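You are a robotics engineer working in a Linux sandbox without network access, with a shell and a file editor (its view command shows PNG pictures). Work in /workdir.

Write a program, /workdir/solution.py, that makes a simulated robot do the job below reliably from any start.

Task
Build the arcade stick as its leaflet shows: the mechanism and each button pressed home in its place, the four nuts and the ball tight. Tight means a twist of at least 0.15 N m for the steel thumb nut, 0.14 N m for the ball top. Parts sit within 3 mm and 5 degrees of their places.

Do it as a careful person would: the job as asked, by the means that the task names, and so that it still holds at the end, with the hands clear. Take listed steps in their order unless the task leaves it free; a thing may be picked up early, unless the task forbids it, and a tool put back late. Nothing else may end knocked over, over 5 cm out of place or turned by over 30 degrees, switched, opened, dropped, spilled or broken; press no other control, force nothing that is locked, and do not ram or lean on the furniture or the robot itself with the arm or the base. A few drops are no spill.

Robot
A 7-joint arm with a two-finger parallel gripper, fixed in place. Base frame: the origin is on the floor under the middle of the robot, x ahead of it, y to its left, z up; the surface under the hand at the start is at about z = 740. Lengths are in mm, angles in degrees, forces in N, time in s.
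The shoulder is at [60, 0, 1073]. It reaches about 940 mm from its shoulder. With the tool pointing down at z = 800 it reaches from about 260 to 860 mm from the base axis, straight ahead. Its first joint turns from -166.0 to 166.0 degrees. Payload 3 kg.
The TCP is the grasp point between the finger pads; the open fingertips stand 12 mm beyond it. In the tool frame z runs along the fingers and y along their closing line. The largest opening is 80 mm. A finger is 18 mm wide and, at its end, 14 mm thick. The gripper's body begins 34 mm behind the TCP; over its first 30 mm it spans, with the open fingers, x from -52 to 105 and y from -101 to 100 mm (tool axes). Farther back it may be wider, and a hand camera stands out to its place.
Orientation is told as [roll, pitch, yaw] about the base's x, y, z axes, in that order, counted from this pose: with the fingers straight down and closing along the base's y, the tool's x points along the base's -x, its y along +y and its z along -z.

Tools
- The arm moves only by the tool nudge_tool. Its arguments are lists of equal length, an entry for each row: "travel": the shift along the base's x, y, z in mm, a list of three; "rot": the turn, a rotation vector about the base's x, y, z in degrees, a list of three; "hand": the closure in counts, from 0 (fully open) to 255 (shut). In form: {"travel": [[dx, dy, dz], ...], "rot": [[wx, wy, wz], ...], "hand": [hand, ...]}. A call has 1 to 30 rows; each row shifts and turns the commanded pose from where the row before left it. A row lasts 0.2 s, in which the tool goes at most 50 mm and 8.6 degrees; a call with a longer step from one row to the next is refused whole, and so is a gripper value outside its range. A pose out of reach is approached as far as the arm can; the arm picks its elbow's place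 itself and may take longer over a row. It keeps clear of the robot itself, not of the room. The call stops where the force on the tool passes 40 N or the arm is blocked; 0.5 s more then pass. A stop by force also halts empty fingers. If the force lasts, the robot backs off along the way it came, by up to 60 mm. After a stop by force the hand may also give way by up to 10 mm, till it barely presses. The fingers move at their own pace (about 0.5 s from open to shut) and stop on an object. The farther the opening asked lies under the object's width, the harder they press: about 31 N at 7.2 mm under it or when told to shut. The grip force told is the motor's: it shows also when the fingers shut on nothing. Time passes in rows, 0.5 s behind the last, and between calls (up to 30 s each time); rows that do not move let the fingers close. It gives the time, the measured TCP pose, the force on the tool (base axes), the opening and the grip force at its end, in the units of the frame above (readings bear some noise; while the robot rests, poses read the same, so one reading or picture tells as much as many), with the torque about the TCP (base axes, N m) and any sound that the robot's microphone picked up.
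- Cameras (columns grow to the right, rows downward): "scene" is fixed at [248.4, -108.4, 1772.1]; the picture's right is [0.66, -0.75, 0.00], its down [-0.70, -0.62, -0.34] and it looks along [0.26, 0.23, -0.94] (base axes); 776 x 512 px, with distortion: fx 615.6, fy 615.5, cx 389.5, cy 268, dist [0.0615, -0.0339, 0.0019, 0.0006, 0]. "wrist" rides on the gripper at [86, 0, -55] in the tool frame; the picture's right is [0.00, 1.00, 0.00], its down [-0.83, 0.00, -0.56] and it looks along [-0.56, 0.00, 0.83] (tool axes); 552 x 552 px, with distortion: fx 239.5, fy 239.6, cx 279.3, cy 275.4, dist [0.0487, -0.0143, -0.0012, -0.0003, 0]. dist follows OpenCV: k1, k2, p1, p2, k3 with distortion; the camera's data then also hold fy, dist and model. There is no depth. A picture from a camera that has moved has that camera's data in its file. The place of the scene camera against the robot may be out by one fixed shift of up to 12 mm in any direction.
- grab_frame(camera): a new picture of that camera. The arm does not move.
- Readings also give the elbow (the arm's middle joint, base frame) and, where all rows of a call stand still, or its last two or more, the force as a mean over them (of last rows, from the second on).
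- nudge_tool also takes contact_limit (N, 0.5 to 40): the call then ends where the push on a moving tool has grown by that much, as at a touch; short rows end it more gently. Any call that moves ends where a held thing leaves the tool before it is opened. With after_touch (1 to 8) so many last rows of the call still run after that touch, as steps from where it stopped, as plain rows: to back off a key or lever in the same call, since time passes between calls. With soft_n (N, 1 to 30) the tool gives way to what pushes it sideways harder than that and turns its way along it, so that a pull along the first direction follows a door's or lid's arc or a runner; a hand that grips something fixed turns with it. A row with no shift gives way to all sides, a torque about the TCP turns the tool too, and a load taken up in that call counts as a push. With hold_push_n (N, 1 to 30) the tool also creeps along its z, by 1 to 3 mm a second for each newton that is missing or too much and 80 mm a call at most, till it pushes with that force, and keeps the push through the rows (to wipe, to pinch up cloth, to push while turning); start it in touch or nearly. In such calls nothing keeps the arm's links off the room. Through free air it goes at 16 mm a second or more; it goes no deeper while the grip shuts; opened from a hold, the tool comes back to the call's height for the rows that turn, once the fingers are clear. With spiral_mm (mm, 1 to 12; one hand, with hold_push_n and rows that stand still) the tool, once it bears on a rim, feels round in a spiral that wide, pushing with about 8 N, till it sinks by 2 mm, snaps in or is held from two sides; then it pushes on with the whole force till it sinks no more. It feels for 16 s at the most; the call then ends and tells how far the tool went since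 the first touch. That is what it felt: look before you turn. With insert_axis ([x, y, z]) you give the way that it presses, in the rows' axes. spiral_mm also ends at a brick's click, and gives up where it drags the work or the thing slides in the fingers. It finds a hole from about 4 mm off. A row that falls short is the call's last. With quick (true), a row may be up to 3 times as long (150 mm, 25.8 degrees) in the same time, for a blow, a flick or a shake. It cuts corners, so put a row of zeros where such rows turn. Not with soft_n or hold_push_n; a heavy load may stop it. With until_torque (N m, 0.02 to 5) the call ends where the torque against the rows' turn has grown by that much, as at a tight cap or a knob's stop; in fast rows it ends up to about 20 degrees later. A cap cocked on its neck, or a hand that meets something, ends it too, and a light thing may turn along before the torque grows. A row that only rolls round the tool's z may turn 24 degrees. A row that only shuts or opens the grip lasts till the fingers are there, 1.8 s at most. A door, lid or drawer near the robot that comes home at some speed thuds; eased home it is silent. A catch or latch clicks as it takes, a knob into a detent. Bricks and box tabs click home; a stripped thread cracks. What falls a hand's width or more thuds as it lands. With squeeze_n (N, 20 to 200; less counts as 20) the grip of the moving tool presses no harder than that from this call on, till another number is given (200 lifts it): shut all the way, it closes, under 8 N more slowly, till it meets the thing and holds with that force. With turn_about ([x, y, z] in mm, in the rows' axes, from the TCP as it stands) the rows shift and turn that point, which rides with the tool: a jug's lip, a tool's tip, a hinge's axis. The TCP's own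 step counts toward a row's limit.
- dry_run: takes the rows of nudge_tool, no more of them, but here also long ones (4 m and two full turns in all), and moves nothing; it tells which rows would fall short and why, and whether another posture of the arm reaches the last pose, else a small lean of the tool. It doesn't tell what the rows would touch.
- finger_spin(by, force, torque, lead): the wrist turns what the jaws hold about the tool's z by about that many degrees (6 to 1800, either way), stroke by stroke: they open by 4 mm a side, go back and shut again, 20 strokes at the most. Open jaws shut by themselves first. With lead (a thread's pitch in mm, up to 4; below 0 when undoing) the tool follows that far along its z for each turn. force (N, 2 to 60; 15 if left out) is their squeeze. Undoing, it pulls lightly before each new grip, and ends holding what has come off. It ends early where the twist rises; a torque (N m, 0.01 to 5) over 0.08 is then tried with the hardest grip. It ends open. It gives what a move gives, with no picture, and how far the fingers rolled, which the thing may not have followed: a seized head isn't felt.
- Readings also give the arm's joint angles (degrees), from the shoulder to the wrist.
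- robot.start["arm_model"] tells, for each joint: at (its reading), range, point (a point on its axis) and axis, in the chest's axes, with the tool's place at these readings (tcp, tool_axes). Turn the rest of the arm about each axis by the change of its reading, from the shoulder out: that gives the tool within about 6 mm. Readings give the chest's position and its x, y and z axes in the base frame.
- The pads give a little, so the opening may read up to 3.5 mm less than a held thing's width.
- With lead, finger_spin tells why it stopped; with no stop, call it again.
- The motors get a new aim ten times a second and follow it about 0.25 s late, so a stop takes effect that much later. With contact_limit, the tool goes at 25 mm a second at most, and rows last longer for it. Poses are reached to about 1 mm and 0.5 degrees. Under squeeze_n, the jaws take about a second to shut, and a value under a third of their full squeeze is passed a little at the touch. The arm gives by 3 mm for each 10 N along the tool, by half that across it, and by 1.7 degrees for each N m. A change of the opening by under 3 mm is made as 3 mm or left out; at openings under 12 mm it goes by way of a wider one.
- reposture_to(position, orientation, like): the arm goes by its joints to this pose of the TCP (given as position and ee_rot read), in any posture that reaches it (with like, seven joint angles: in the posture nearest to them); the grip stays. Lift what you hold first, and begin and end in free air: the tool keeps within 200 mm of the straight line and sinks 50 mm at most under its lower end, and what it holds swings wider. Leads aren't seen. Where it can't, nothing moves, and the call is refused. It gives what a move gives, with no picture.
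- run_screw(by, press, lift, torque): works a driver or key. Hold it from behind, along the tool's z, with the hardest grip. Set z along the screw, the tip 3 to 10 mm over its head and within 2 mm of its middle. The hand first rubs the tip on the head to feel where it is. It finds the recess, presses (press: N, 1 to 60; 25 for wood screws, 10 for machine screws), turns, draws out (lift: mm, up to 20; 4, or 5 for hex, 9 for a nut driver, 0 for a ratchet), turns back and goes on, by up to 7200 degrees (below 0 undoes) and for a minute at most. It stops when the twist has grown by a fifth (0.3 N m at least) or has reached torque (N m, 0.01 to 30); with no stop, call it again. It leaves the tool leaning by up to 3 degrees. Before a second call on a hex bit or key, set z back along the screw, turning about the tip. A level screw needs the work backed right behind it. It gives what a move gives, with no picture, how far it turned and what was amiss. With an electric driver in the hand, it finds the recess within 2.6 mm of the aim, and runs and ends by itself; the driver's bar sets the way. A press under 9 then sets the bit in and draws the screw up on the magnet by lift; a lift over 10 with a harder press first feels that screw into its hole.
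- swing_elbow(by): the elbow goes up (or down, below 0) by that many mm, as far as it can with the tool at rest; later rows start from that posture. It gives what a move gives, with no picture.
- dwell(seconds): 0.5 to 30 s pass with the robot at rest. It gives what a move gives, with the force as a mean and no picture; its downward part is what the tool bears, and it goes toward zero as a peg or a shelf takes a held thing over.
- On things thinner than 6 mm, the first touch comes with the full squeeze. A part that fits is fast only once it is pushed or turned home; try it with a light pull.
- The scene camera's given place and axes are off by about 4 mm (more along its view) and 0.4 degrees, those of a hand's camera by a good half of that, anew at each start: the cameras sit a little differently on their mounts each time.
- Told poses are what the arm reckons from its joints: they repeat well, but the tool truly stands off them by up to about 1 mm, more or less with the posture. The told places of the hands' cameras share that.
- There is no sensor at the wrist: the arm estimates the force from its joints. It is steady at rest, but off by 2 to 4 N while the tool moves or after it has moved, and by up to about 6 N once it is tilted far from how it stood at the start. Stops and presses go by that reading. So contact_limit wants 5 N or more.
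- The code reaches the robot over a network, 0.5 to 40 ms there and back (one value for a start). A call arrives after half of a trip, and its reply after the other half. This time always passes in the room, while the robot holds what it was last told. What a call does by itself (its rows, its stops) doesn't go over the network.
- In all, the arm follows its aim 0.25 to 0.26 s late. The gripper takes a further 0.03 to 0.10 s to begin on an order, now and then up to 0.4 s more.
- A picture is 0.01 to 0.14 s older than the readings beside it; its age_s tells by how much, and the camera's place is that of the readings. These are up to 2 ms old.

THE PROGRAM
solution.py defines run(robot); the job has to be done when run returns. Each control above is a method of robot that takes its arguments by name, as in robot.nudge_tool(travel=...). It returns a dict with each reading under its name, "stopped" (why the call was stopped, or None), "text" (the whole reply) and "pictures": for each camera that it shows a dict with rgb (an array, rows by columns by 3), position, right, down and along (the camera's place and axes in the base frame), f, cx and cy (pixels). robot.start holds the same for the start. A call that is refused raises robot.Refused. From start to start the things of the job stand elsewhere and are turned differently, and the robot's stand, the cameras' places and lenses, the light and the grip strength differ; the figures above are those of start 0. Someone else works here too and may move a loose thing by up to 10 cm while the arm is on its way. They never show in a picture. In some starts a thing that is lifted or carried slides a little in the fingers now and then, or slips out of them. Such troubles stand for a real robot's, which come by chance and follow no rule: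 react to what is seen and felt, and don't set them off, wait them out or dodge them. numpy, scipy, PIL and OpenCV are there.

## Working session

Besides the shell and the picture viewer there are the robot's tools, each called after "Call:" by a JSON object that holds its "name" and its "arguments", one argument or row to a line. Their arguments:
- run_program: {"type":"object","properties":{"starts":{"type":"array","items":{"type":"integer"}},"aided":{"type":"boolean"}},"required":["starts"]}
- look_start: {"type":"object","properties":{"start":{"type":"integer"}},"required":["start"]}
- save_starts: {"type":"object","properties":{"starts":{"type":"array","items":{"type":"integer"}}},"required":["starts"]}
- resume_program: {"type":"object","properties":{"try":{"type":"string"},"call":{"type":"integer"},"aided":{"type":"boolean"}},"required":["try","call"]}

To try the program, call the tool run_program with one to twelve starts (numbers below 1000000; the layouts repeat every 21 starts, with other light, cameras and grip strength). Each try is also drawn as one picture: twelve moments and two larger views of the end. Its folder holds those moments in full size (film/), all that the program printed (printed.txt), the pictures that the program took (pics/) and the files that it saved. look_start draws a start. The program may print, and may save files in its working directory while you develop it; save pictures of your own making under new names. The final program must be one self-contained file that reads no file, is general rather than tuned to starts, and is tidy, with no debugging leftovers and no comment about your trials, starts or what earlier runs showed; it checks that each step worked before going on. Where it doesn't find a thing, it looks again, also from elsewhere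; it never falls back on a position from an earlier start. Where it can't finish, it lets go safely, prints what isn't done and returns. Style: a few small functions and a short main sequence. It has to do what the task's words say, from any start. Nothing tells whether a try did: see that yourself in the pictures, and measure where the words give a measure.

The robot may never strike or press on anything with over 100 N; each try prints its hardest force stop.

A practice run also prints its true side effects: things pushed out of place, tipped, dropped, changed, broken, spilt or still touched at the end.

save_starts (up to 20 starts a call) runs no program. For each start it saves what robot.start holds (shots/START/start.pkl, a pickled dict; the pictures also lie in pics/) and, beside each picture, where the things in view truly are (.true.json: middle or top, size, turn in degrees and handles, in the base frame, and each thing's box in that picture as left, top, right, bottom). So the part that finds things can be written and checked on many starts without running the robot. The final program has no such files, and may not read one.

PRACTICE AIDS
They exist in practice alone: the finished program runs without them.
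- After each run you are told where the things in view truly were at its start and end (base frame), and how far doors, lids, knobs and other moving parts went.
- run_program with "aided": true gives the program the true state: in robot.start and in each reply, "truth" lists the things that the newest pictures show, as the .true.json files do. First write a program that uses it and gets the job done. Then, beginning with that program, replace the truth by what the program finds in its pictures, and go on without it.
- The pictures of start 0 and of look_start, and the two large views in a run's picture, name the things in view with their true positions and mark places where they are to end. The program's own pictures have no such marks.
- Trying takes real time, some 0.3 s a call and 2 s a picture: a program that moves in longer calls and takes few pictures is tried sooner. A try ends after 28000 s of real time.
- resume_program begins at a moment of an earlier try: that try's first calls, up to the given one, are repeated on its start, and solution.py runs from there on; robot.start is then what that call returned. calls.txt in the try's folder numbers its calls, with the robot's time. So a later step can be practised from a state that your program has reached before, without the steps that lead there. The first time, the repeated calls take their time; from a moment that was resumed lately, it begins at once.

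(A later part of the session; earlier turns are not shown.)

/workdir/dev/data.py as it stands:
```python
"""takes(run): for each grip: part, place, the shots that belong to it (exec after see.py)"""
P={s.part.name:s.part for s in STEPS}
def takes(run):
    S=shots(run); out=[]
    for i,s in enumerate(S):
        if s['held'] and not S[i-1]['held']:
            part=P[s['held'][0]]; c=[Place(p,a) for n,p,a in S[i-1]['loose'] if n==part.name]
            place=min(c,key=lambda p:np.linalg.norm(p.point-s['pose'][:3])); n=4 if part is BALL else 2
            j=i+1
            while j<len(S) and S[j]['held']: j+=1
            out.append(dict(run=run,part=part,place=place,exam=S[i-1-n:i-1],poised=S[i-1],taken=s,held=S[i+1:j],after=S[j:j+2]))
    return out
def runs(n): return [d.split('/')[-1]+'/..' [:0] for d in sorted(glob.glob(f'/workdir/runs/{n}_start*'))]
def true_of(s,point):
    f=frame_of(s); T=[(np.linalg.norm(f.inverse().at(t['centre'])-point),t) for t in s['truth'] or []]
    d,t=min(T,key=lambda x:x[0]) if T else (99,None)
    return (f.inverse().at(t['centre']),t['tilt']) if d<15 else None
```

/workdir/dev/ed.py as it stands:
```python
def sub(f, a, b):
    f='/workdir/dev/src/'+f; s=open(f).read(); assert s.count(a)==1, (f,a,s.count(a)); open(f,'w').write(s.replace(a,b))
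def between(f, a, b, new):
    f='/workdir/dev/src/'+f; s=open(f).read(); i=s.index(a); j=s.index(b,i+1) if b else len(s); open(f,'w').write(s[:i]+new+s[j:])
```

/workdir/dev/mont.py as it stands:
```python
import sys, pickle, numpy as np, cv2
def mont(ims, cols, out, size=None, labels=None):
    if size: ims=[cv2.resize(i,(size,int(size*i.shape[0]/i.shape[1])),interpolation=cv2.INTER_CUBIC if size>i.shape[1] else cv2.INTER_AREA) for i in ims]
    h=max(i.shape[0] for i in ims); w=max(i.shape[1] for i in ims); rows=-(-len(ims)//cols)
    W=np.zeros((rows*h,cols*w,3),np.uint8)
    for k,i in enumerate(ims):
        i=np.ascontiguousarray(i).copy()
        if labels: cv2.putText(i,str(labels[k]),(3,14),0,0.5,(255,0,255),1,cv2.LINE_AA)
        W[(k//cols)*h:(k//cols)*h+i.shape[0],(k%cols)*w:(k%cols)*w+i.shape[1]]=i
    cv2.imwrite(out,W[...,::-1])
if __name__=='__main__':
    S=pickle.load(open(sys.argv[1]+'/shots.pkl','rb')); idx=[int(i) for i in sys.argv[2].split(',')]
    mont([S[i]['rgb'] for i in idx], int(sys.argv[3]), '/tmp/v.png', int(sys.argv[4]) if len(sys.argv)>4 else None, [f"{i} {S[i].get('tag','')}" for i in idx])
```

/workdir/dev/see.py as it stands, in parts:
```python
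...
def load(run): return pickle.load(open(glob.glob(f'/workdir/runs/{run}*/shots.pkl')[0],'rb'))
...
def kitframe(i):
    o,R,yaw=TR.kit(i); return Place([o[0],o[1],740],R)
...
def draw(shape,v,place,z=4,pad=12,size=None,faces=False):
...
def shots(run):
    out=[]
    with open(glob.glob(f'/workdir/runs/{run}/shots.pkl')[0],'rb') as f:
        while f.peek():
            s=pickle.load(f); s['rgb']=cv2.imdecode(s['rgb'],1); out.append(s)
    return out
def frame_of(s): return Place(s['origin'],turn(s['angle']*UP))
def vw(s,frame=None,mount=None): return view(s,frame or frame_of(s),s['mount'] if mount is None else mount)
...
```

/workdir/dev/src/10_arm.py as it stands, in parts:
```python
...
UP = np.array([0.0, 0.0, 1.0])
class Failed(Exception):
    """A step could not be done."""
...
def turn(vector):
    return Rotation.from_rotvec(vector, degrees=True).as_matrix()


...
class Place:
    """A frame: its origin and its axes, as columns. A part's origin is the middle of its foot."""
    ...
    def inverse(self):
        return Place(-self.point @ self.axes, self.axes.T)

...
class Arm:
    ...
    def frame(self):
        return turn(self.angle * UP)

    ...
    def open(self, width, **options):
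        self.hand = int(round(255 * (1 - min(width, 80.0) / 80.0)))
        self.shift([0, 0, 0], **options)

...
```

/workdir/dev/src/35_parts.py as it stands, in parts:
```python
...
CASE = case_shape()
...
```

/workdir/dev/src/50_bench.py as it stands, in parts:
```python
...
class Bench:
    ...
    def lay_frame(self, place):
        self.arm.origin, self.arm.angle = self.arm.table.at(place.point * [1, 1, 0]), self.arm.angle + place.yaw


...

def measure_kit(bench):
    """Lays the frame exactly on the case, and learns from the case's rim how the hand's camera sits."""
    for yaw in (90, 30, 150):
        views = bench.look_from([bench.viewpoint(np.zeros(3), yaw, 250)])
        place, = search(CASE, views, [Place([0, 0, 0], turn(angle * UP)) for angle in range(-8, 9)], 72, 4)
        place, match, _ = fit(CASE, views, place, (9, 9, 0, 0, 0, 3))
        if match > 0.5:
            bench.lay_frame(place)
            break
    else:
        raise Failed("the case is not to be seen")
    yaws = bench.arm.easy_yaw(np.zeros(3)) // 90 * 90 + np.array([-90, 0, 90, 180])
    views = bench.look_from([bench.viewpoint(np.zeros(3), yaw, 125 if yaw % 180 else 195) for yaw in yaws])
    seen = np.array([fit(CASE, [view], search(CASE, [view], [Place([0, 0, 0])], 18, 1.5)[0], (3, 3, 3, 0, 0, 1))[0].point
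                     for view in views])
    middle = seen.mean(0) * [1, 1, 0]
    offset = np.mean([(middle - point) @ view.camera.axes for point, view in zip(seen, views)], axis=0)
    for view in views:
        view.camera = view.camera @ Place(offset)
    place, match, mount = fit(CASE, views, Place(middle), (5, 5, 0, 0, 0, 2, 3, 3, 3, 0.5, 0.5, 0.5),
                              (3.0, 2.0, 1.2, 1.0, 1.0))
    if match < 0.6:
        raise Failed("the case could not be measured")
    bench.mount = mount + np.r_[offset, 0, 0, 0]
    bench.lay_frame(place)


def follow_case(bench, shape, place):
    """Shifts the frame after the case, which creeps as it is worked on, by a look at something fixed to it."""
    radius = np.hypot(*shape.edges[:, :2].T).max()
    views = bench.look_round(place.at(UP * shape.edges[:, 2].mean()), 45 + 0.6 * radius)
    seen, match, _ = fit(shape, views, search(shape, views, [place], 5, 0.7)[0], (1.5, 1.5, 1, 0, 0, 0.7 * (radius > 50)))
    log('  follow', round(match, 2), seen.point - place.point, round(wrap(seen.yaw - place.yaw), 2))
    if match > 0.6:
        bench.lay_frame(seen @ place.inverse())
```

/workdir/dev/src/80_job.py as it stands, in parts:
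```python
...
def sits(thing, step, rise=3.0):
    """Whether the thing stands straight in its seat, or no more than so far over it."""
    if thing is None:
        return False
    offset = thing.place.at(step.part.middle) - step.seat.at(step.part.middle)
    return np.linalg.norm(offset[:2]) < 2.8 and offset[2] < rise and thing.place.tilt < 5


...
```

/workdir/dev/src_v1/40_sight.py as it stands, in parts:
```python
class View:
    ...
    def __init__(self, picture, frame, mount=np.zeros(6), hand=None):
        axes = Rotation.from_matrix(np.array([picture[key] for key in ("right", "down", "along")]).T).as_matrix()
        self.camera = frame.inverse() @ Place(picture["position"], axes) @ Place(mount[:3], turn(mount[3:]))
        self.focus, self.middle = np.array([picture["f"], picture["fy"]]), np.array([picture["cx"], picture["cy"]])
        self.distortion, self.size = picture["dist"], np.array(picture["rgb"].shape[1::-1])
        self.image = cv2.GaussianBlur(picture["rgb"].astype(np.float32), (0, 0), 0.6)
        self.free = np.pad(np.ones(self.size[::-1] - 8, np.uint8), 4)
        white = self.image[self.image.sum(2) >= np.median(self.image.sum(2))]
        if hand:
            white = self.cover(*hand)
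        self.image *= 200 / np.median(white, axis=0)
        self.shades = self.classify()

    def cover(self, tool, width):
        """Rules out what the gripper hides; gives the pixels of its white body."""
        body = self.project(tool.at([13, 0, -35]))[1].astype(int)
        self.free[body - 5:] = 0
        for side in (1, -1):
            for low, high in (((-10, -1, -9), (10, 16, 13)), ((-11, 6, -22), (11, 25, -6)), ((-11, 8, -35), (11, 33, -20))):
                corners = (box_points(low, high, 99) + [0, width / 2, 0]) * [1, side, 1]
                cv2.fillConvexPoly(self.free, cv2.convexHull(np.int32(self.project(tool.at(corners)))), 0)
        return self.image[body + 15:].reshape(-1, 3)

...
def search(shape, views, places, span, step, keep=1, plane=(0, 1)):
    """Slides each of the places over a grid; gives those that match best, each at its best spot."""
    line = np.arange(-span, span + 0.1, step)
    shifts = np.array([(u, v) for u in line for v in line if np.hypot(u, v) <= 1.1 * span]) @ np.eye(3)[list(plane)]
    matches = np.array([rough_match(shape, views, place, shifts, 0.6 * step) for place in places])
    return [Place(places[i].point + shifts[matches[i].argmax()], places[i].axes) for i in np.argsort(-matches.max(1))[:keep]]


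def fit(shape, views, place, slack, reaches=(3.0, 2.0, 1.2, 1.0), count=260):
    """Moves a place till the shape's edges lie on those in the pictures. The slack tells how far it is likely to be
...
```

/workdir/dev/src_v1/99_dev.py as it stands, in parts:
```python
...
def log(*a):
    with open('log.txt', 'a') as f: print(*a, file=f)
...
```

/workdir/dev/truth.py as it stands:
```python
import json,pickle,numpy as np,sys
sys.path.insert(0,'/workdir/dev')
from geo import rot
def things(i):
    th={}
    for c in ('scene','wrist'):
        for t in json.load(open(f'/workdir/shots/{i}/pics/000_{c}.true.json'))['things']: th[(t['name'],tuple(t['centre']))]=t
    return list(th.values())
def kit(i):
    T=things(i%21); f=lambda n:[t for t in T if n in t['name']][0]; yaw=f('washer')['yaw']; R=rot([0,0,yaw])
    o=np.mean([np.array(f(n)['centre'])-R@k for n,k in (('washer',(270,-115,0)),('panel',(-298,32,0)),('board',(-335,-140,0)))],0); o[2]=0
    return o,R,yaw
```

```bash
cd /workdir; cat > /tmp/k.py <<'E'
exec(open('/workdir/dev/see.py').read()); exec(open('/workdir/dev/data.py').read())
def first(run,tag):
    out=[]
    with open(f'/workdir/runs/{run}/shots.pkl','rb') as f:
        while f.peek():
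            s=pickle.load(f)
            if s['tag']!=tag: break
            s['rgb']=cv2.imdecode(s['rgb'],1); out.append(s)
    return out
if __name__=='__main__':
    run='027_start17'; S=first(run,'kit')[-4:]; K=kitframe(17); m=np.array([-3.03, -1.95, 1.57, -0.06, -0.05, -0.05])
    ims=[]
    for s in S:
        v=vw(s,K,m); ims.append(cv2.resize(draw(CASE,v,Place([0,0,0]),size=760,pad=8),(760,760)))
    cv2.imwrite('/tmp/v.png',np.vstack([np.hstack(ims[:2]),np.hstack(ims[2:])])[...,::-1])
E
python3 /tmp/k.py
```

```text
(no output)
```

View /tmp/v.png

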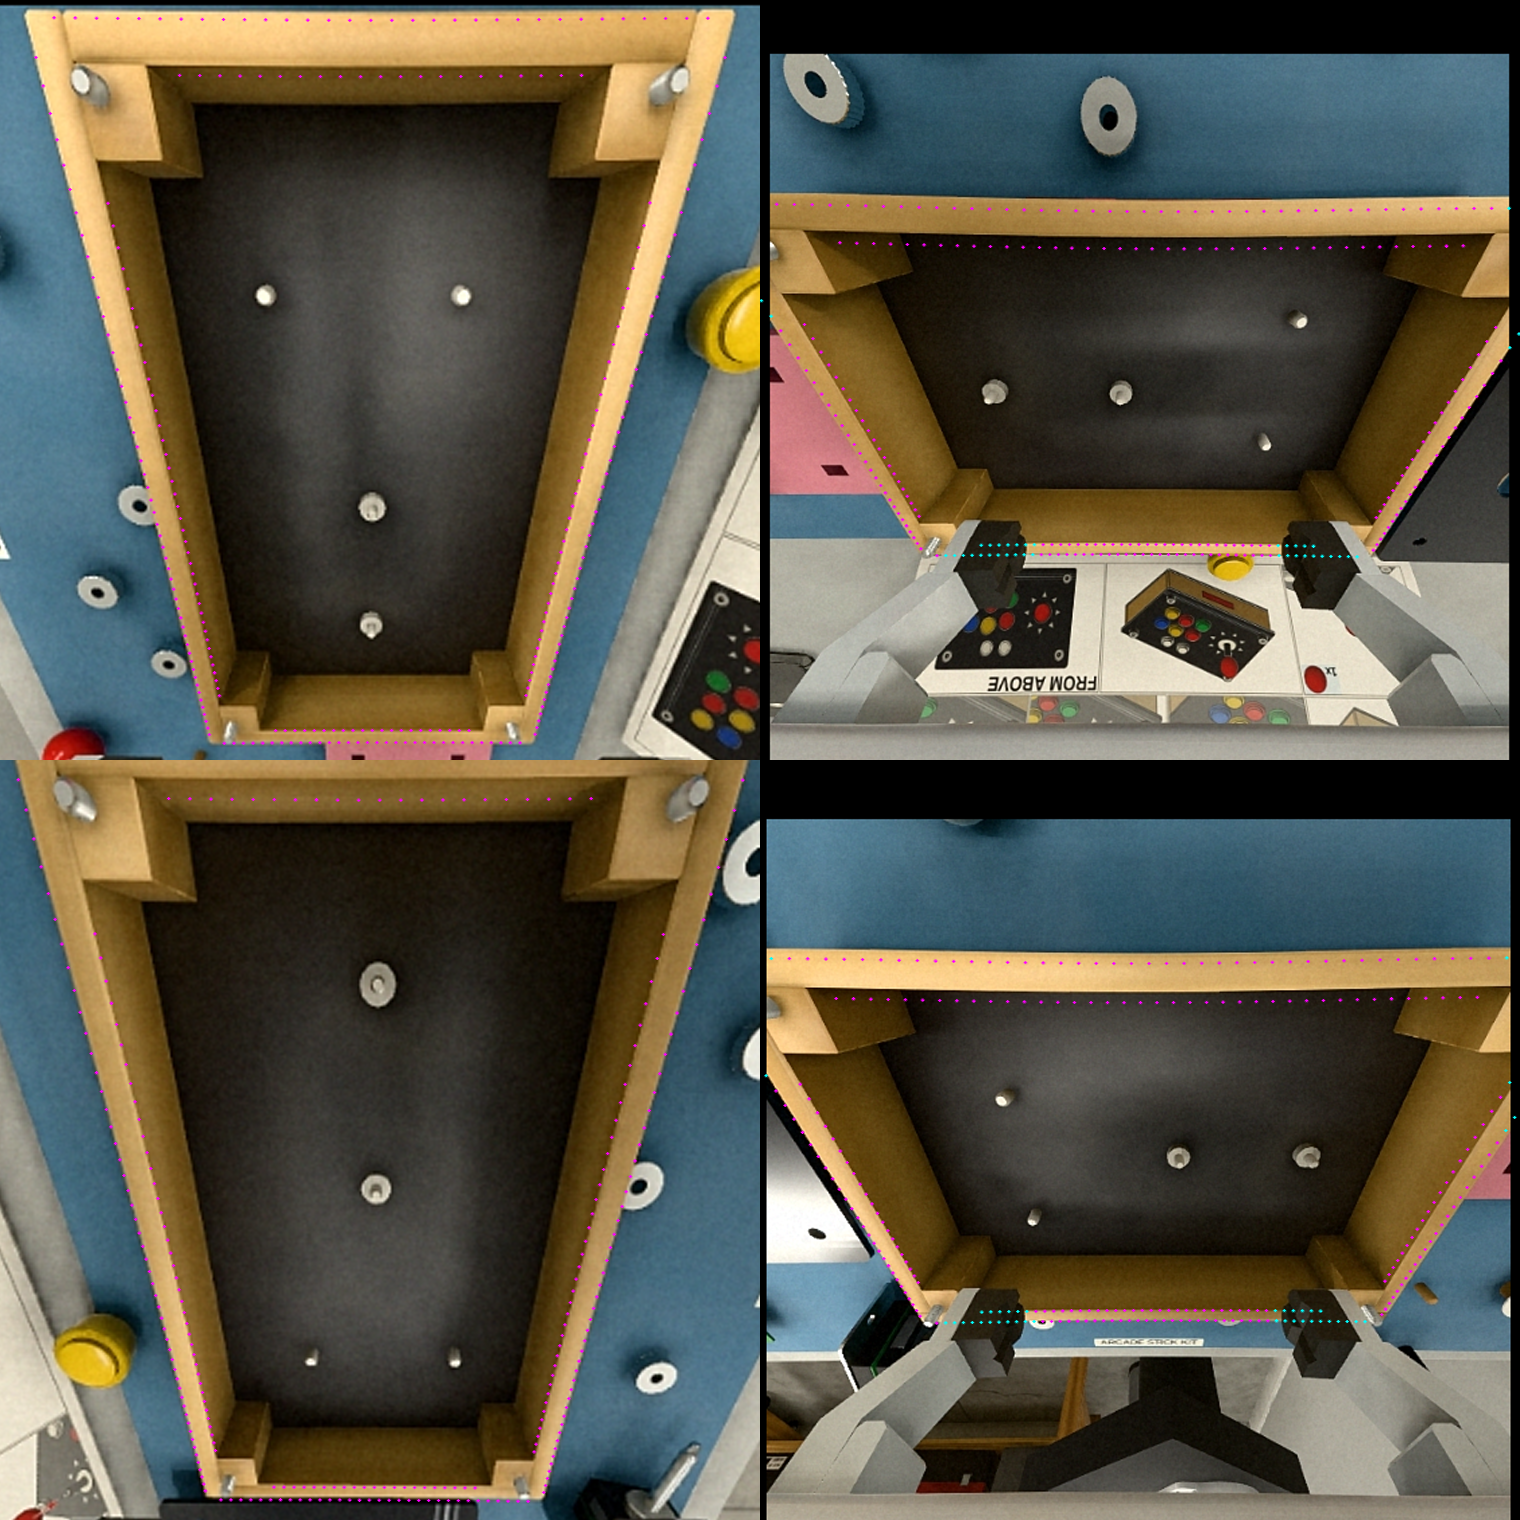

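```bash
cd /workdir; cat > /tmp/k2.py <<'E'
__name__='x'; exec(open('/tmp/k.py').read())
for run in runs('025')+runs('027'):
    S=first(run,'kit')[-4:]; out=[]
    for zs in ([0],range(-9,10,3)):
        views=[vw(s,None,np.zeros(6)) for s in S]
        seen = np.array([fit(CASE, [view], search(CASE, [view], [Place(z*UP) for z in zs], 18, 1.5)[0], (3, 3, 3, 0, 0, 1))[0].point for view in views])
        middle = seen.mean(0) * [1, 1, 0]
        offset = np.mean([(middle - point) @ view.camera.axes for point, view in zip(seen, views)], axis=0)
        for view in views: view.camera = view.camera @ Place(offset)
        place, match, mount = fit(CASE, views, Place(middle), (5, 5, 0, 0, 0, 2, 3, 3, 3, 0.5, 0.5, 0.5),(3.0, 2.0, 1.2, 1.0, 1.0))
        out.append(f"{match:.2f} {mount + np.r_[offset, 0, 0, 0]} z{seen[:,2].round(0)}")
    print(run[-7:],out[0][:4],out[1])
E
python3 /tmp/k2.py
```

```text
Traceback (most recent call last):
  File "/tmp/k2.py", line 5, in <module>
    views=[vw(s,None,np.zeros(6)) for s in S]
           ~~^^^^^^^^^^^^^^^^^^^^
  File "<string>", line 36, in vw
TypeError: 'View' object is not callable
```

```bash
cd /workdir; sed -i 's/for view in views: view.camera = view.camera @ Place(offset)/for v_ in views: v_.camera = v_.camera @ Place(offset)/' /tmp/k2.py; python3 /tmp/k2.py
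```

```text
start11 0.77 0.97 [ 1.91  1.49 -3.74 -0.09  0.06  0.06] z[-4. -4. -5. -4.]
start16 0.81 0.72 [-3.07 -0.43  1.66  0.02 -0.1  -0.17] z[ 2.  2.  2. -3.]
start19 0.91 0.95 [ 1.74 -0.4   1.45  0.27  0.09  0.08] z[2. 2. 2. 2.]
start20 0.85 0.97 [ 0.07  1.66 -5.19  0.2  -0.   -0.03] z[-5. -5. -5. -5.]
_start3 0.90 0.95 [ 1.26 -0.57  2.45 -0.02  0.   -0.  ] z[3. 2. 2. 2.]
_start4 0.94 0.94 [-1.68  0.91  0.07 -0.1   0.13  0.12] z[-1. -1. -0. -1.]
_start5 0.82 0.96 [-0.23  0.34 -3.5  -0.16 -0.   -0.03] z[-3. -3. -3. -4.]
_start6 0.95 0.95 [ 0.55  0.5   2.93 -0.18  0.04  0.03] z[2. 2. 1. 1.]
_start1 0.80 0.61 [-3.42  4.78 -5.72  0.3  -0.05 -0.05] z[-10.  -3. -10.  -6.]
start10 0.69 0.93 [-0.5   1.25 -5.09  0.01 -0.02 -0.02] z[-5. -5. -5. -5.]
start12 0.95 0.95 [-1.32  1.26  3.28 -0.05  0.07  0.06] z[2. 2. 1. 2.]
start13 0.85 0.96 [-0.88  2.61 -4.35 -0.1   0.07  0.05] z[-5. -5. -5. -5.]
start14 0.84 0.96 [ 2.9   0.65  5.25 -0.29  0.05  0.03] z[4. 3. 4. 4.]
start15 0.88 0.88 [ 1.37  0.87 -1.64 -0.02  0.11  0.1 ] z[-2. -2. -2. -2.]
start17 0.80 0.96 [-2.5   0.39  3.89  0.19 -0.16 -0.15] z[3. 3. 3. 3.]
start18 0.91 0.91 [ 2.02  1.79  2.96 -0.23  0.03  0.04] z[1. 1. 1. 2.]
_start2 0.95 0.95 [ 1.01  0.59  0.81 -0.25  0.07  0.06] z[ 0.  0. -0. -0.]
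_start7 0.96 0.96 [ 1.35 -1.94 -1.76  0.13 -0.17 -0.17] z[-0. -0. -0. -0.]
_start8 0.97 0.97 [ 0.22  0.36  2.69 -0.07 -0.09 -0.08] z[2. 2. 2. 2.]
_start9 0.98 0.98 [ 2.46  0.51 -0.3  -0.13 -0.05 -0.04] z[-1. -1. -1. -1.]
```

```bash
cd /workdir; python3 - <<'E'
exec(open('dev/ed.py').read())
sub('40_sight.py','''        self.camera = frame.inverse() @ Place(picture["position"], axes) @ Place(mount[:3], turn(mount[3:]))
''','''        self.told = frame.inverse() @ Place(picture["position"], axes)
        self.set_mount(mount)
''')
sub('40_sight.py','''    def cover(self, tool, width):''','''    def set_mount(self, mount):
        self.camera = self.told @ Place(mount[:3], turn(mount[3:]))

    def cover(self, tool, width):''')
between('50_bench.py','def measure_kit(','    for yaw in (90, 30, 150):','''def fit_mount(views, height):
    """The case's place, its match, and the camera's mount; starts from a guess of how high the case seems to stand."""
    for view in views:
        view.set_mount(np.zeros(6))
    seen = np.array([search(CASE, [view], [Place(height * UP)], 18, 1.5)[0].point for view in views])
    place = Place(seen.mean(0) * [1, 1, 0])
    mount = np.r_[np.mean([(place.point - point) @ view.camera.axes for point, view in zip(seen, views)], axis=0), 0, 0, 0]
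    for reach in (3.0, 2.0, 1.2, 1.0, 1.0):
        for view in views:
            view.set_mount(mount)
        place, match, change = fit(CASE, views, place, (5, 5, 0, 0, 0, 2, 3, 3, 3, 0.5, 0.5, 0.5), (reach,))
        mount = mount + change
    return place, match, mount


def measure_kit(bench):
    """Lays the frame exactly on the case, and learns from the case's rim how the hand's camera sits."""
''')
between('50_bench.py','    seen = np.array([fit(CASE, [view], search','def follow_case(','''    place, match, mount = max((fit_mount(views, height) for height in range(-9, 10, 3)), key=lambda result: result[1])
    log('mount match', round(match, 2))
    if match < 0.6:
        raise Failed("the case could not be measured")
    bench.mount = mount
    bench.lay_frame(place)


''')
E
cat > /tmp/k2.py <<'E'
__name__='x'; exec(open('/tmp/k.py').read())
for run in runs('025')+runs('027'):
    S=first(run,'kit')[-4:]; views=[vw(s,None,np.zeros(6)) for s in S]; t0=time.time()
    R=[fit_mount(views,h) for h in range(-9,10,3)]; place,match,mount=max(R,key=lambda r:r[1])
    K=kitframe(int(run.split('start')[1])); err=K.inverse()@frame_of(S[0])@place
    print(run[-7:],np.array([r[1] for r in R]),mount,err.point[:2],round(err.yaw,2),round(time.time()-t0,1))
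E
python3 /tmp/k2.py
```

```text
start11 [0.72 0.98 0.98 0.97 0.58 0.5  0.54] [ 1.57  1.47 -3.74 -0.1   0.12  0.14] [-0.27 -0.11] -0.15 0.7
start16 [0.56 0.6  0.58 0.84 0.84 0.84 0.54] [-3.14  0.68  2.39  0.17 -0.14  0.14] [0.26 0.36] 0.03 0.7
start19 [0.68 0.62 0.69 0.95 0.95 0.95 0.52] [ 1.26 -0.37  1.45  0.28  0.16  0.25] [-0.02 -0.68] 0.22 0.7
start20 [0.97 0.97 0.97 0.97 0.57 0.55 0.49] [ 0.15  1.7  -5.19  0.22 -0.01 -0.07] [0.95 0.01] -0.06 0.6
_start3 [0.68 0.75 0.75 0.95 0.95 0.95 0.88] [ 1.15 -0.59  2.45 -0.03  0.04 -0.03] [-0.27  0.37] 0.04 0.6
_start4 [0.73 0.71 0.94 0.95 0.94 0.88 0.49] [-2.13  0.89  0.07 -0.11  0.21  0.21] [-0.19  0.11] -0.1 0.6
_start5 [0.73 0.96 0.96 0.96 0.64 0.56 0.56] [-0.19  0.27 -3.5  -0.18  0.02 -0.15] [0.51 0.16] 0.27 0.6
_start6 [0.67 0.73 0.78 0.95 0.95 0.95 0.54] [ 0.28  0.45  2.92 -0.2   0.09  0.06] [-0.48 -0.22] 0.14 0.6
_start1 [0.54 0.65 0.62 0.8  0.8  0.8  0.51] [ 0.9  -0.46  1.75 -0.21 -0.18 -0.28] [0.88 0.44] -0.06 0.7
start10 [0.93 0.93 0.93 0.57 0.52 0.51 0.5 ] [-0.26  1.27 -5.09  0.02 -0.07 -0.04] [0.24 0.34] 0.21 0.7
start12 [0.66 0.7  0.73 0.95 0.95 0.95 0.51] [-1.45  1.22  3.29 -0.06  0.08  0.14] [-0.6   0.96] 0.01 0.7
start13 [0.96 0.96 0.96 0.96 0.55 0.56 0.51] [-1.14  2.59 -4.37 -0.11  0.12  0.08] [-0.49 -0.34] -0.04 0.6
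start14 [0.65 0.69 0.72 0.96 0.96 0.96 0.96] [ 2.86  0.57  5.25 -0.31  0.06  0.05] [-0.02 -0.11] -0.31 0.6
start15 [0.62 0.68 0.88 0.88 0.59 0.49 0.51] [ 0.93  0.87 -1.65 -0.02  0.19  0.22] [-0.   -0.06] 0.05 0.6
start17 [0.69 0.75 0.77 0.96 0.96 0.96 0.87] [-2.05  0.4   3.87  0.19 -0.25 -0.24] [ 0.82 -0.28] 0.07 0.6
start18 [0.66 0.67 0.68 0.92 0.92 0.92 0.52] [ 1.74  1.76  2.96 -0.24  0.07  0.11] [-0.37  0.26] -0.19 0.6
_start2 [0.69 0.71 0.96 0.96 0.96 0.88 0.5 ] [ 0.71  0.55  0.8  -0.26  0.13  0.1 ] [-1.05 -0.78] 0.01 0.6
_start7 [0.7  0.76 0.96 0.96 0.96 0.67 0.53] [ 1.81 -1.92 -1.76  0.14 -0.25 -0.28] [0.11 0.15] 0.11 0.6
_start8 [0.74 0.66 0.68 0.97 0.97 0.97 0.6 ] [ 0.57  0.34  2.69 -0.08 -0.18 -0.06] [ 0.52 -0.04] -0.22 0.6
_start9 [0.75 0.77 0.98 0.98 0.98 0.53 0.55] [ 2.63  0.49 -0.3  -0.14 -0.08 -0.07] [-0.44  0.68] 0.21 0.6
```

```bash
cd /workdir && wc -l dev/src/*.py
```

```text
  244 dev/src/10_arm.py
   64 dev/src/20_room.py
  113 dev/src/30_shapes.py
  116 dev/src/35_parts.py
  144 dev/src/40_sight.py
  194 dev/src/50_bench.py
  157 dev/src/60_finding.py
  225 dev/src/70_handling.py
  191 dev/src/80_job.py
   17 dev/src/99_dev.py
 1465 total
```

```bash
cd /workdir && cat dev/src/10_arm.py dev/src/20_room.py
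```

```text
import re
from collections import Counter, namedtuple
from contextlib import suppress
from dataclasses import dataclass
from itertools import islice, product

import cv2
import numpy as np
from scipy.spatial.transform import Rotation

UP = np.array([0.0, 0.0, 1.0])


class Failed(Exception):
    """A step could not be done."""


class OutOfReach(Failed):
    """The arm fell short of a pose."""


def turn(vector):
    return Rotation.from_rotvec(vector, degrees=True).as_matrix()


def heading(angle):
    return np.array([np.cos(np.radians(angle)), np.sin(np.radians(angle)), 0.0])


def bearing(vector):
    return np.degrees(np.arctan2(vector[1], vector[0]))


def wrap(angle):
    return (angle + 180.0) % 360.0 - 180.0


def pose_at(point, yaw, pitch=0.0, roll=0.0):
    """A tool pose [x, y, z, roll, pitch, yaw]. The camera trails the heading yaw; pitch > 0 raises it."""
    return np.array([*point, roll, pitch, yaw], float)


def tool_axes(pose):
    return Rotation.from_euler("yxz", pose[[4, 3, 5]], degrees=True).as_matrix() * [-1.0, 1.0, -1.0]


def raised(pose, height):
    return pose + [0, 0, height, 0, 0, 0]


class Place:
    """A frame: its origin and its axes, as columns. A part's origin is the middle of its foot."""

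    def __init__(self, point, axes=np.eye(3)):
        self.point, self.axes = np.array(point, float), axes

    def __matmul__(self, other):
        return Place(self.at(other.point), self.axes @ other.axes)

    def at(self, points):
        return self.point + np.asarray(points) @ self.axes.T

    def inverse(self):
        return Place(-self.point @ self.axes, self.axes.T)

    def moved(self, change, pivot):
        spin = turn(change[3:6])
        return Place(pivot + change[:3] + spin @ (self.point - pivot), spin @ self.axes)

    def tilted_to(self, tilt, pivot):
        """The frame turned about a level line through the pivot till it has this tilt."""
        hinge = heading(bearing(self.axes[:, 2]) + 90)
        return self.moved(np.r_[0, 0, 0, (tilt - self.tilt) * hinge], pivot)

    @property
    def tilt(self):
        return np.degrees(np.arccos(np.clip(self.axes[2, 2], -1, 1)))

    @property
    def yaw(self):
        return bearing(self.axes[:, 0])


def tool_place(pose):
    return Place(pose[:3], tool_axes(pose))


def tool_pose(place):
    pitch, roll, yaw = Rotation.from_matrix(place.axes * [-1.0, 1.0, -1.0]).as_euler("yxz", degrees=True)
    return pose_at(place.point, yaw, pitch, roll)


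class Kinematics:
    """Tells whether the arm reaches a pose (base frame) with room left in its joints."""

    def __init__(self, start):
        model, chest = start["arm_model"], np.array(start["chest position"])
        self.zero = np.array(model["at"])
        self.low, self.high = np.array(model["range"]).T
        self.low[3] = 33.0      # with the elbow any straighter, the arm is as good as stretched
        self.points, self.axes = np.array(model["point"]) + chest, np.array(model["axis"])
        self.tcp, self.tool = np.array(model["tcp"]) + chest, np.array(model["tool_axes"]).T

    def forward(self, joints):
        spin, shift, points, axes = np.eye(3), np.zeros(3), [], []
        steps = turn(self.axes * (joints - self.zero)[:, None])
        for point, axis, step in zip(self.points, self.axes, steps):
            points.append(spin @ point + shift)
            axes.append(spin @ axis)
            spin, shift = spin @ step, shift + spin @ (point - step @ point)
        return spin @ self.tcp + shift, spin @ self.tool, np.array(points), np.array(axes)

    def solve(self, pose):
        """Joint angles, their least distance from a limit, and the wrist's place."""
        side = bearing(pose[:2] - self.points[0, :2])
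        joints = np.array([side, 25.0, 0.0, 115.0, 0.0, 40.0, side - pose[5]])
        for share in (0, 0, 0, 0.2, 0.4, 0.6, 0.8, 1, 1, 1, 1, 1, 1, 1):
            tcp, tool, points, axes = self.forward(joints)
            wanted = tool_axes(pose * [1, 1, 1, share, share, 1])
            error = np.r_[pose[:3] - tcp, 300 * Rotation.from_matrix(wanted @ tool.T).as_rotvec()]
            jacobian = np.vstack([np.cross(axes, tcp - points).T, 300 * axes.T])
            step = np.degrees(jacobian.T @ np.linalg.solve(jacobian @ jacobian.T + 200 * np.eye(6), error))
            joints = joints + step * min(1.0, 30 / (np.abs(step).max() + 1e-9))
            joints[3] = max(joints[3], self.low[3] + (20 if share < 1 else 0))
        room = min((joints - self.low).min(), (self.high - joints).min())
        return joints, (room if np.linalg.norm(error) < 2 else -90.0), points[5]


class Arm:
    """The robot's controls, with all poses in a frame that lies on the table."""

    def __init__(self, robot):
        self.robot, self.kinematics = robot, Kinematics(robot.start)
        self.origin, self.angle = np.array([0.0, 0.0, 740.0]), 0.0
        self.hand, self.clip = 0, None      # the closure asked for, and the last sound of a clip: snap or pop
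        self.note(robot.start)

    def note(self, reply):
        self.reply = reply
        self.clip = [self.clip, *re.findall(r"snap|pop", "".join(re.findall(r"heard:.*", reply.get("text", ""))))][-1]
        self.pitch, self.roll, yaw = Rotation.from_euler("xyz", reply["ee_rot"], degrees=True).as_euler("yxz", True)
        rough = bearing(reply["position"]) - reply["joint angles"][6]
        self.base_yaw = rough + wrap(yaw - rough)
        return reply

    @property
    def frame(self):
        return turn(self.angle * UP)

    @property
    def table(self):
        return Place(self.origin, self.frame)

    @property
    def pose(self):
        point = (np.array(self.reply["position"]) - self.origin) @ self.frame
        return np.r_[point, self.roll, self.pitch, self.base_yaw - self.angle]

    @property
    def width(self):
        return self.reply["width"]

    def is_at(self, pose):
        return np.linalg.norm((self.pose - pose)[:3]) < 2.5 and np.abs(self.pose - pose)[3:].max() < 2

    def in_base(self, pose):
        return np.r_[self.origin + self.frame @ pose[:3], pose[3:5], pose[5] + self.angle]

    def easy_yaw(self, point):
        """The yaw that leaves the last joint in the middle of its range."""
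        return bearing(self.origin + self.frame @ point[:3]) - self.angle + 45.0

    def unwound(self, pose):
        middle = self.easy_yaw(pose)
        return np.r_[pose[:5], middle + wrap(pose[5] - middle)]

    def reach(self, pose):
        _, room, wrist = self.kinematics.solve(self.in_base(pose))
        return room, (wrist - self.origin) @ self.frame

    def rows(self, travel, rot, **options):
        """Runs rows; True where none of them was stopped."""
        travel, rot = np.array(travel) @ self.frame.T, np.array(rot) @ self.frame.T
        for i in range(0, len(travel), 30):
            part = slice(i, i + 30)
            self.note(self.robot.nudge_tool(travel=travel[part].tolist(), rot=rot[part].tolist(),
                                            hand=[self.hand] * len(travel[part]), **options))
            if self.reply["stopped"]:
                return False
        return True

    def move(self, *poses, step=45.0, **options):
        """Straight lines through the poses, easing into and out of each."""
        path = [self.pose]
        for goal in poses:
            start, change = path[-1], goal - path[-1]
            length = max(np.linalg.norm(change[:3]) / step, np.linalg.norm(change[3:]) / 8.0)
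            if np.abs(change).max() < 1 and goal is not poses[-1]:
                continue
            count = int(np.ceil(length)) + (2 if length > 1.5 and step > 10 else 0)
            weights = np.ones(max(count, 1))
            if count > np.ceil(length):
                weights[[0, -1]] = 0.35
            path += [start + change * share for share in np.cumsum(weights) / weights.sum()]
        axes = [tool_axes(pose) for pose in path]
        rot = [Rotation.from_matrix(b @ a.T).as_rotvec(degrees=True) for a, b in zip(axes, axes[1:])]
        return self.rows(np.diff(np.array(path)[:, :3], axis=0), rot, **options)

    def shift(self, vector, step=20.0, **options):
        count = max(1, int(np.ceil(np.linalg.norm(vector) / step)))
        return self.rows([np.array(vector) / count] * count, np.zeros((count, 3)), **options)

    def settle(self, pose, within=0.4):
        """Takes up the last fraction of a millimetre."""
        for _ in range(4):
            error = pose - self.pose
            if np.linalg.norm(error[:2]) < within and abs(error[2]) < 2 * within and np.abs(error[3:]).max() < 0.4:
                return
            self.move(self.pose + (0.8 if np.abs(error).max() < 1.5 else 1.0) * error)

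    def drift(self):
        """How far the joints are from the usual posture, and how far the hand would stray on the way back to it."""
        pose, joints = self.in_base(self.pose), np.array(self.reply["joint angles"])
        usual = self.kinematics.solve(pose)[0]
        tcp, tool, _, _ = self.kinematics.forward((usual + joints) / 2)
        stray = np.linalg.norm(tcp - pose[:3]) + 110 * Rotation.from_matrix(tool @ tool_axes(pose).T).magnitude()
        return np.abs(usual - joints).max(), stray

    def swivel(self, pose):
        """Turns the upright tool on the spot, and goes back to the usual posture as it does."""
        pose = self.in_base(pose)
        joints, room, _ = self.kinematics.solve(pose)
        if room > 0:
            with suppress(self.robot.Refused):
                self.note(self.robot.reposture_to(position=pose[:3].tolist(), orientation=[0.0, 0.0, wrap(pose[5])],
                                                  like=joints.tolist()))

    def open(self, width, **options):
        self.hand = int(round(255 * (1 - min(width, 80.0) / 80.0)))
        self.shift([0, 0, 0], **options)

    def shut(self, squeeze=200):
        self.open(0.0, squeeze_n=squeeze)
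        return self.width


# Heights above the table and places in the kit's frame: origin under the middle of the case,
# x along the case to the right, y towards the leaflet.
MAT, FLOOR, RIM, TOP = 10.7, 19.5, 63.0, 67.0
FRONT = -230.0      # the table's edge
STUDS = [(-116, -71), (116, -71), (116, 71), (-116, 71)]
STICK = (-70, -4)
BUTTON_HOLES = [("green", 6, -30), ("red", 44, -22), ("yellow", 82, -26), ("red", 6, 10), ("yellow", 44, 18),
                ("blue", 82, 14), ("white", 0, 58), ("white", 38, 58)]


def box_points(low, high, gap=9.0):
    grids = [np.linspace(a, b, max(2, int(np.ceil((b - a) / gap)) + 1)) for a, b in zip(low, high)]
    points = np.stack(np.meshgrid(*grids), -1).reshape(-1, 3)
    return points[((points == low) | (points == high)).any(1)]


HAND = np.vstack([
    box_points((-20, -102, -60), (20, 102, -34), 13), box_points((-22, -102, -100), (22, 102, -70), 22),
    box_points((-52, -46, -90), (-31, 46, -55), 16), box_points((-48, -48, -200), (48, 48, -105), 24),
    box_points((-13, -13, -26), (13, 13, 0), 13) @ turn([0, 34, 0]) + [87, 0, -56]])


def finger_points(width):
    one = np.vstack([box_points((-9, 0, -8), (9, 14, 12), 7), box_points((-10, 8, -22), (10, 22, -8), 10),
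                     box_points((-10, 10, -34), (10, 27, -22), 10)]) + [0, width / 2, 0]
    return np.vstack([one, one * [1, -1, 1]])


def block(x, y, half_x, half_y, top, angle=0.0, radius=0.0):
    """An obstacle that stands on the table: a rectangle grown by a radius."""
    return np.array([x, y, half_x, half_y, top, angle, radius], float)


def post(x, y, radius, top):
    return block(x, y, 0, 0, top, radius=radius)


GROUND = [block(0, 0, 3000, 3000, 0), block(-2.5, -35, 433, 165, MAT), block(291, 20, 116, 55, 21),
          block(0, 0, 130, 85, FLOOR)]
STRAYS = block(0, 0, 3000, 3000, 55)     # as high as a loose part that someone may have moved anywhere
FIXTURES = [*[block(0, y, 130, 5, RIM) for y in (-80.5, 80.5)], *[block(x, 0, 5, 85, RIM) for x in (-125.5, 125.5)],
            *[block(x, y, 13, 13, RIM) for x, y in STUDS], *[post(x, y, 3, 74) for x, y in STUDS],
            post(-70, -40, 3, 30), post(-70, 32, 3, 30), post(14, 0, 6, 33), post(82, 0, 6, 33),
            post(200, -115, 4, 26), post(270, -115, 9, 23), post(270, -115, 5, 32), post(345, -115, 3, 19),
            block(-203, 32, 12, 80, 35), block(-393, 32, 12, 80, 35), block(-335, -140, 30, 20, 23)]


def beside(points, blocks):
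    """For each block and point: how far the point is outside the block's ground plan."""
    x, y, half_x, half_y, _, angle, radius = np.array(blocks).T[:, :, None]
    dx, dy, c, s = points[:, 0] - x, points[:, 1] - y, np.cos(np.radians(angle)), np.sin(np.radians(angle))
    u, v = np.abs(c * dx + s * dy) - half_x, np.abs(c * dy - s * dx) - half_y
    return np.hypot(np.maximum(u, 0), np.maximum(v, 0)) + np.minimum(np.maximum(u, v), 0) - radius


def gaps(points, blocks):
    """Each point's distance from the nearest obstacle, the leaflet included."""
    aside, above = beside(points, blocks), points[:, 2] - np.array(blocks)[:, 4:5]
    distance = np.hypot(np.maximum(aside, 0), np.maximum(above, 0)) + np.minimum(np.maximum(aside, above), 0)
    leaflet = np.maximum.reduce([np.abs(points[:, 0]) - 255, points[:, 2] - 310,
                                 0.91 * (154 - points[:, 1]) + 0.41 * points[:, 2]])
    return np.minimum(distance.min(0), leaflet)
```

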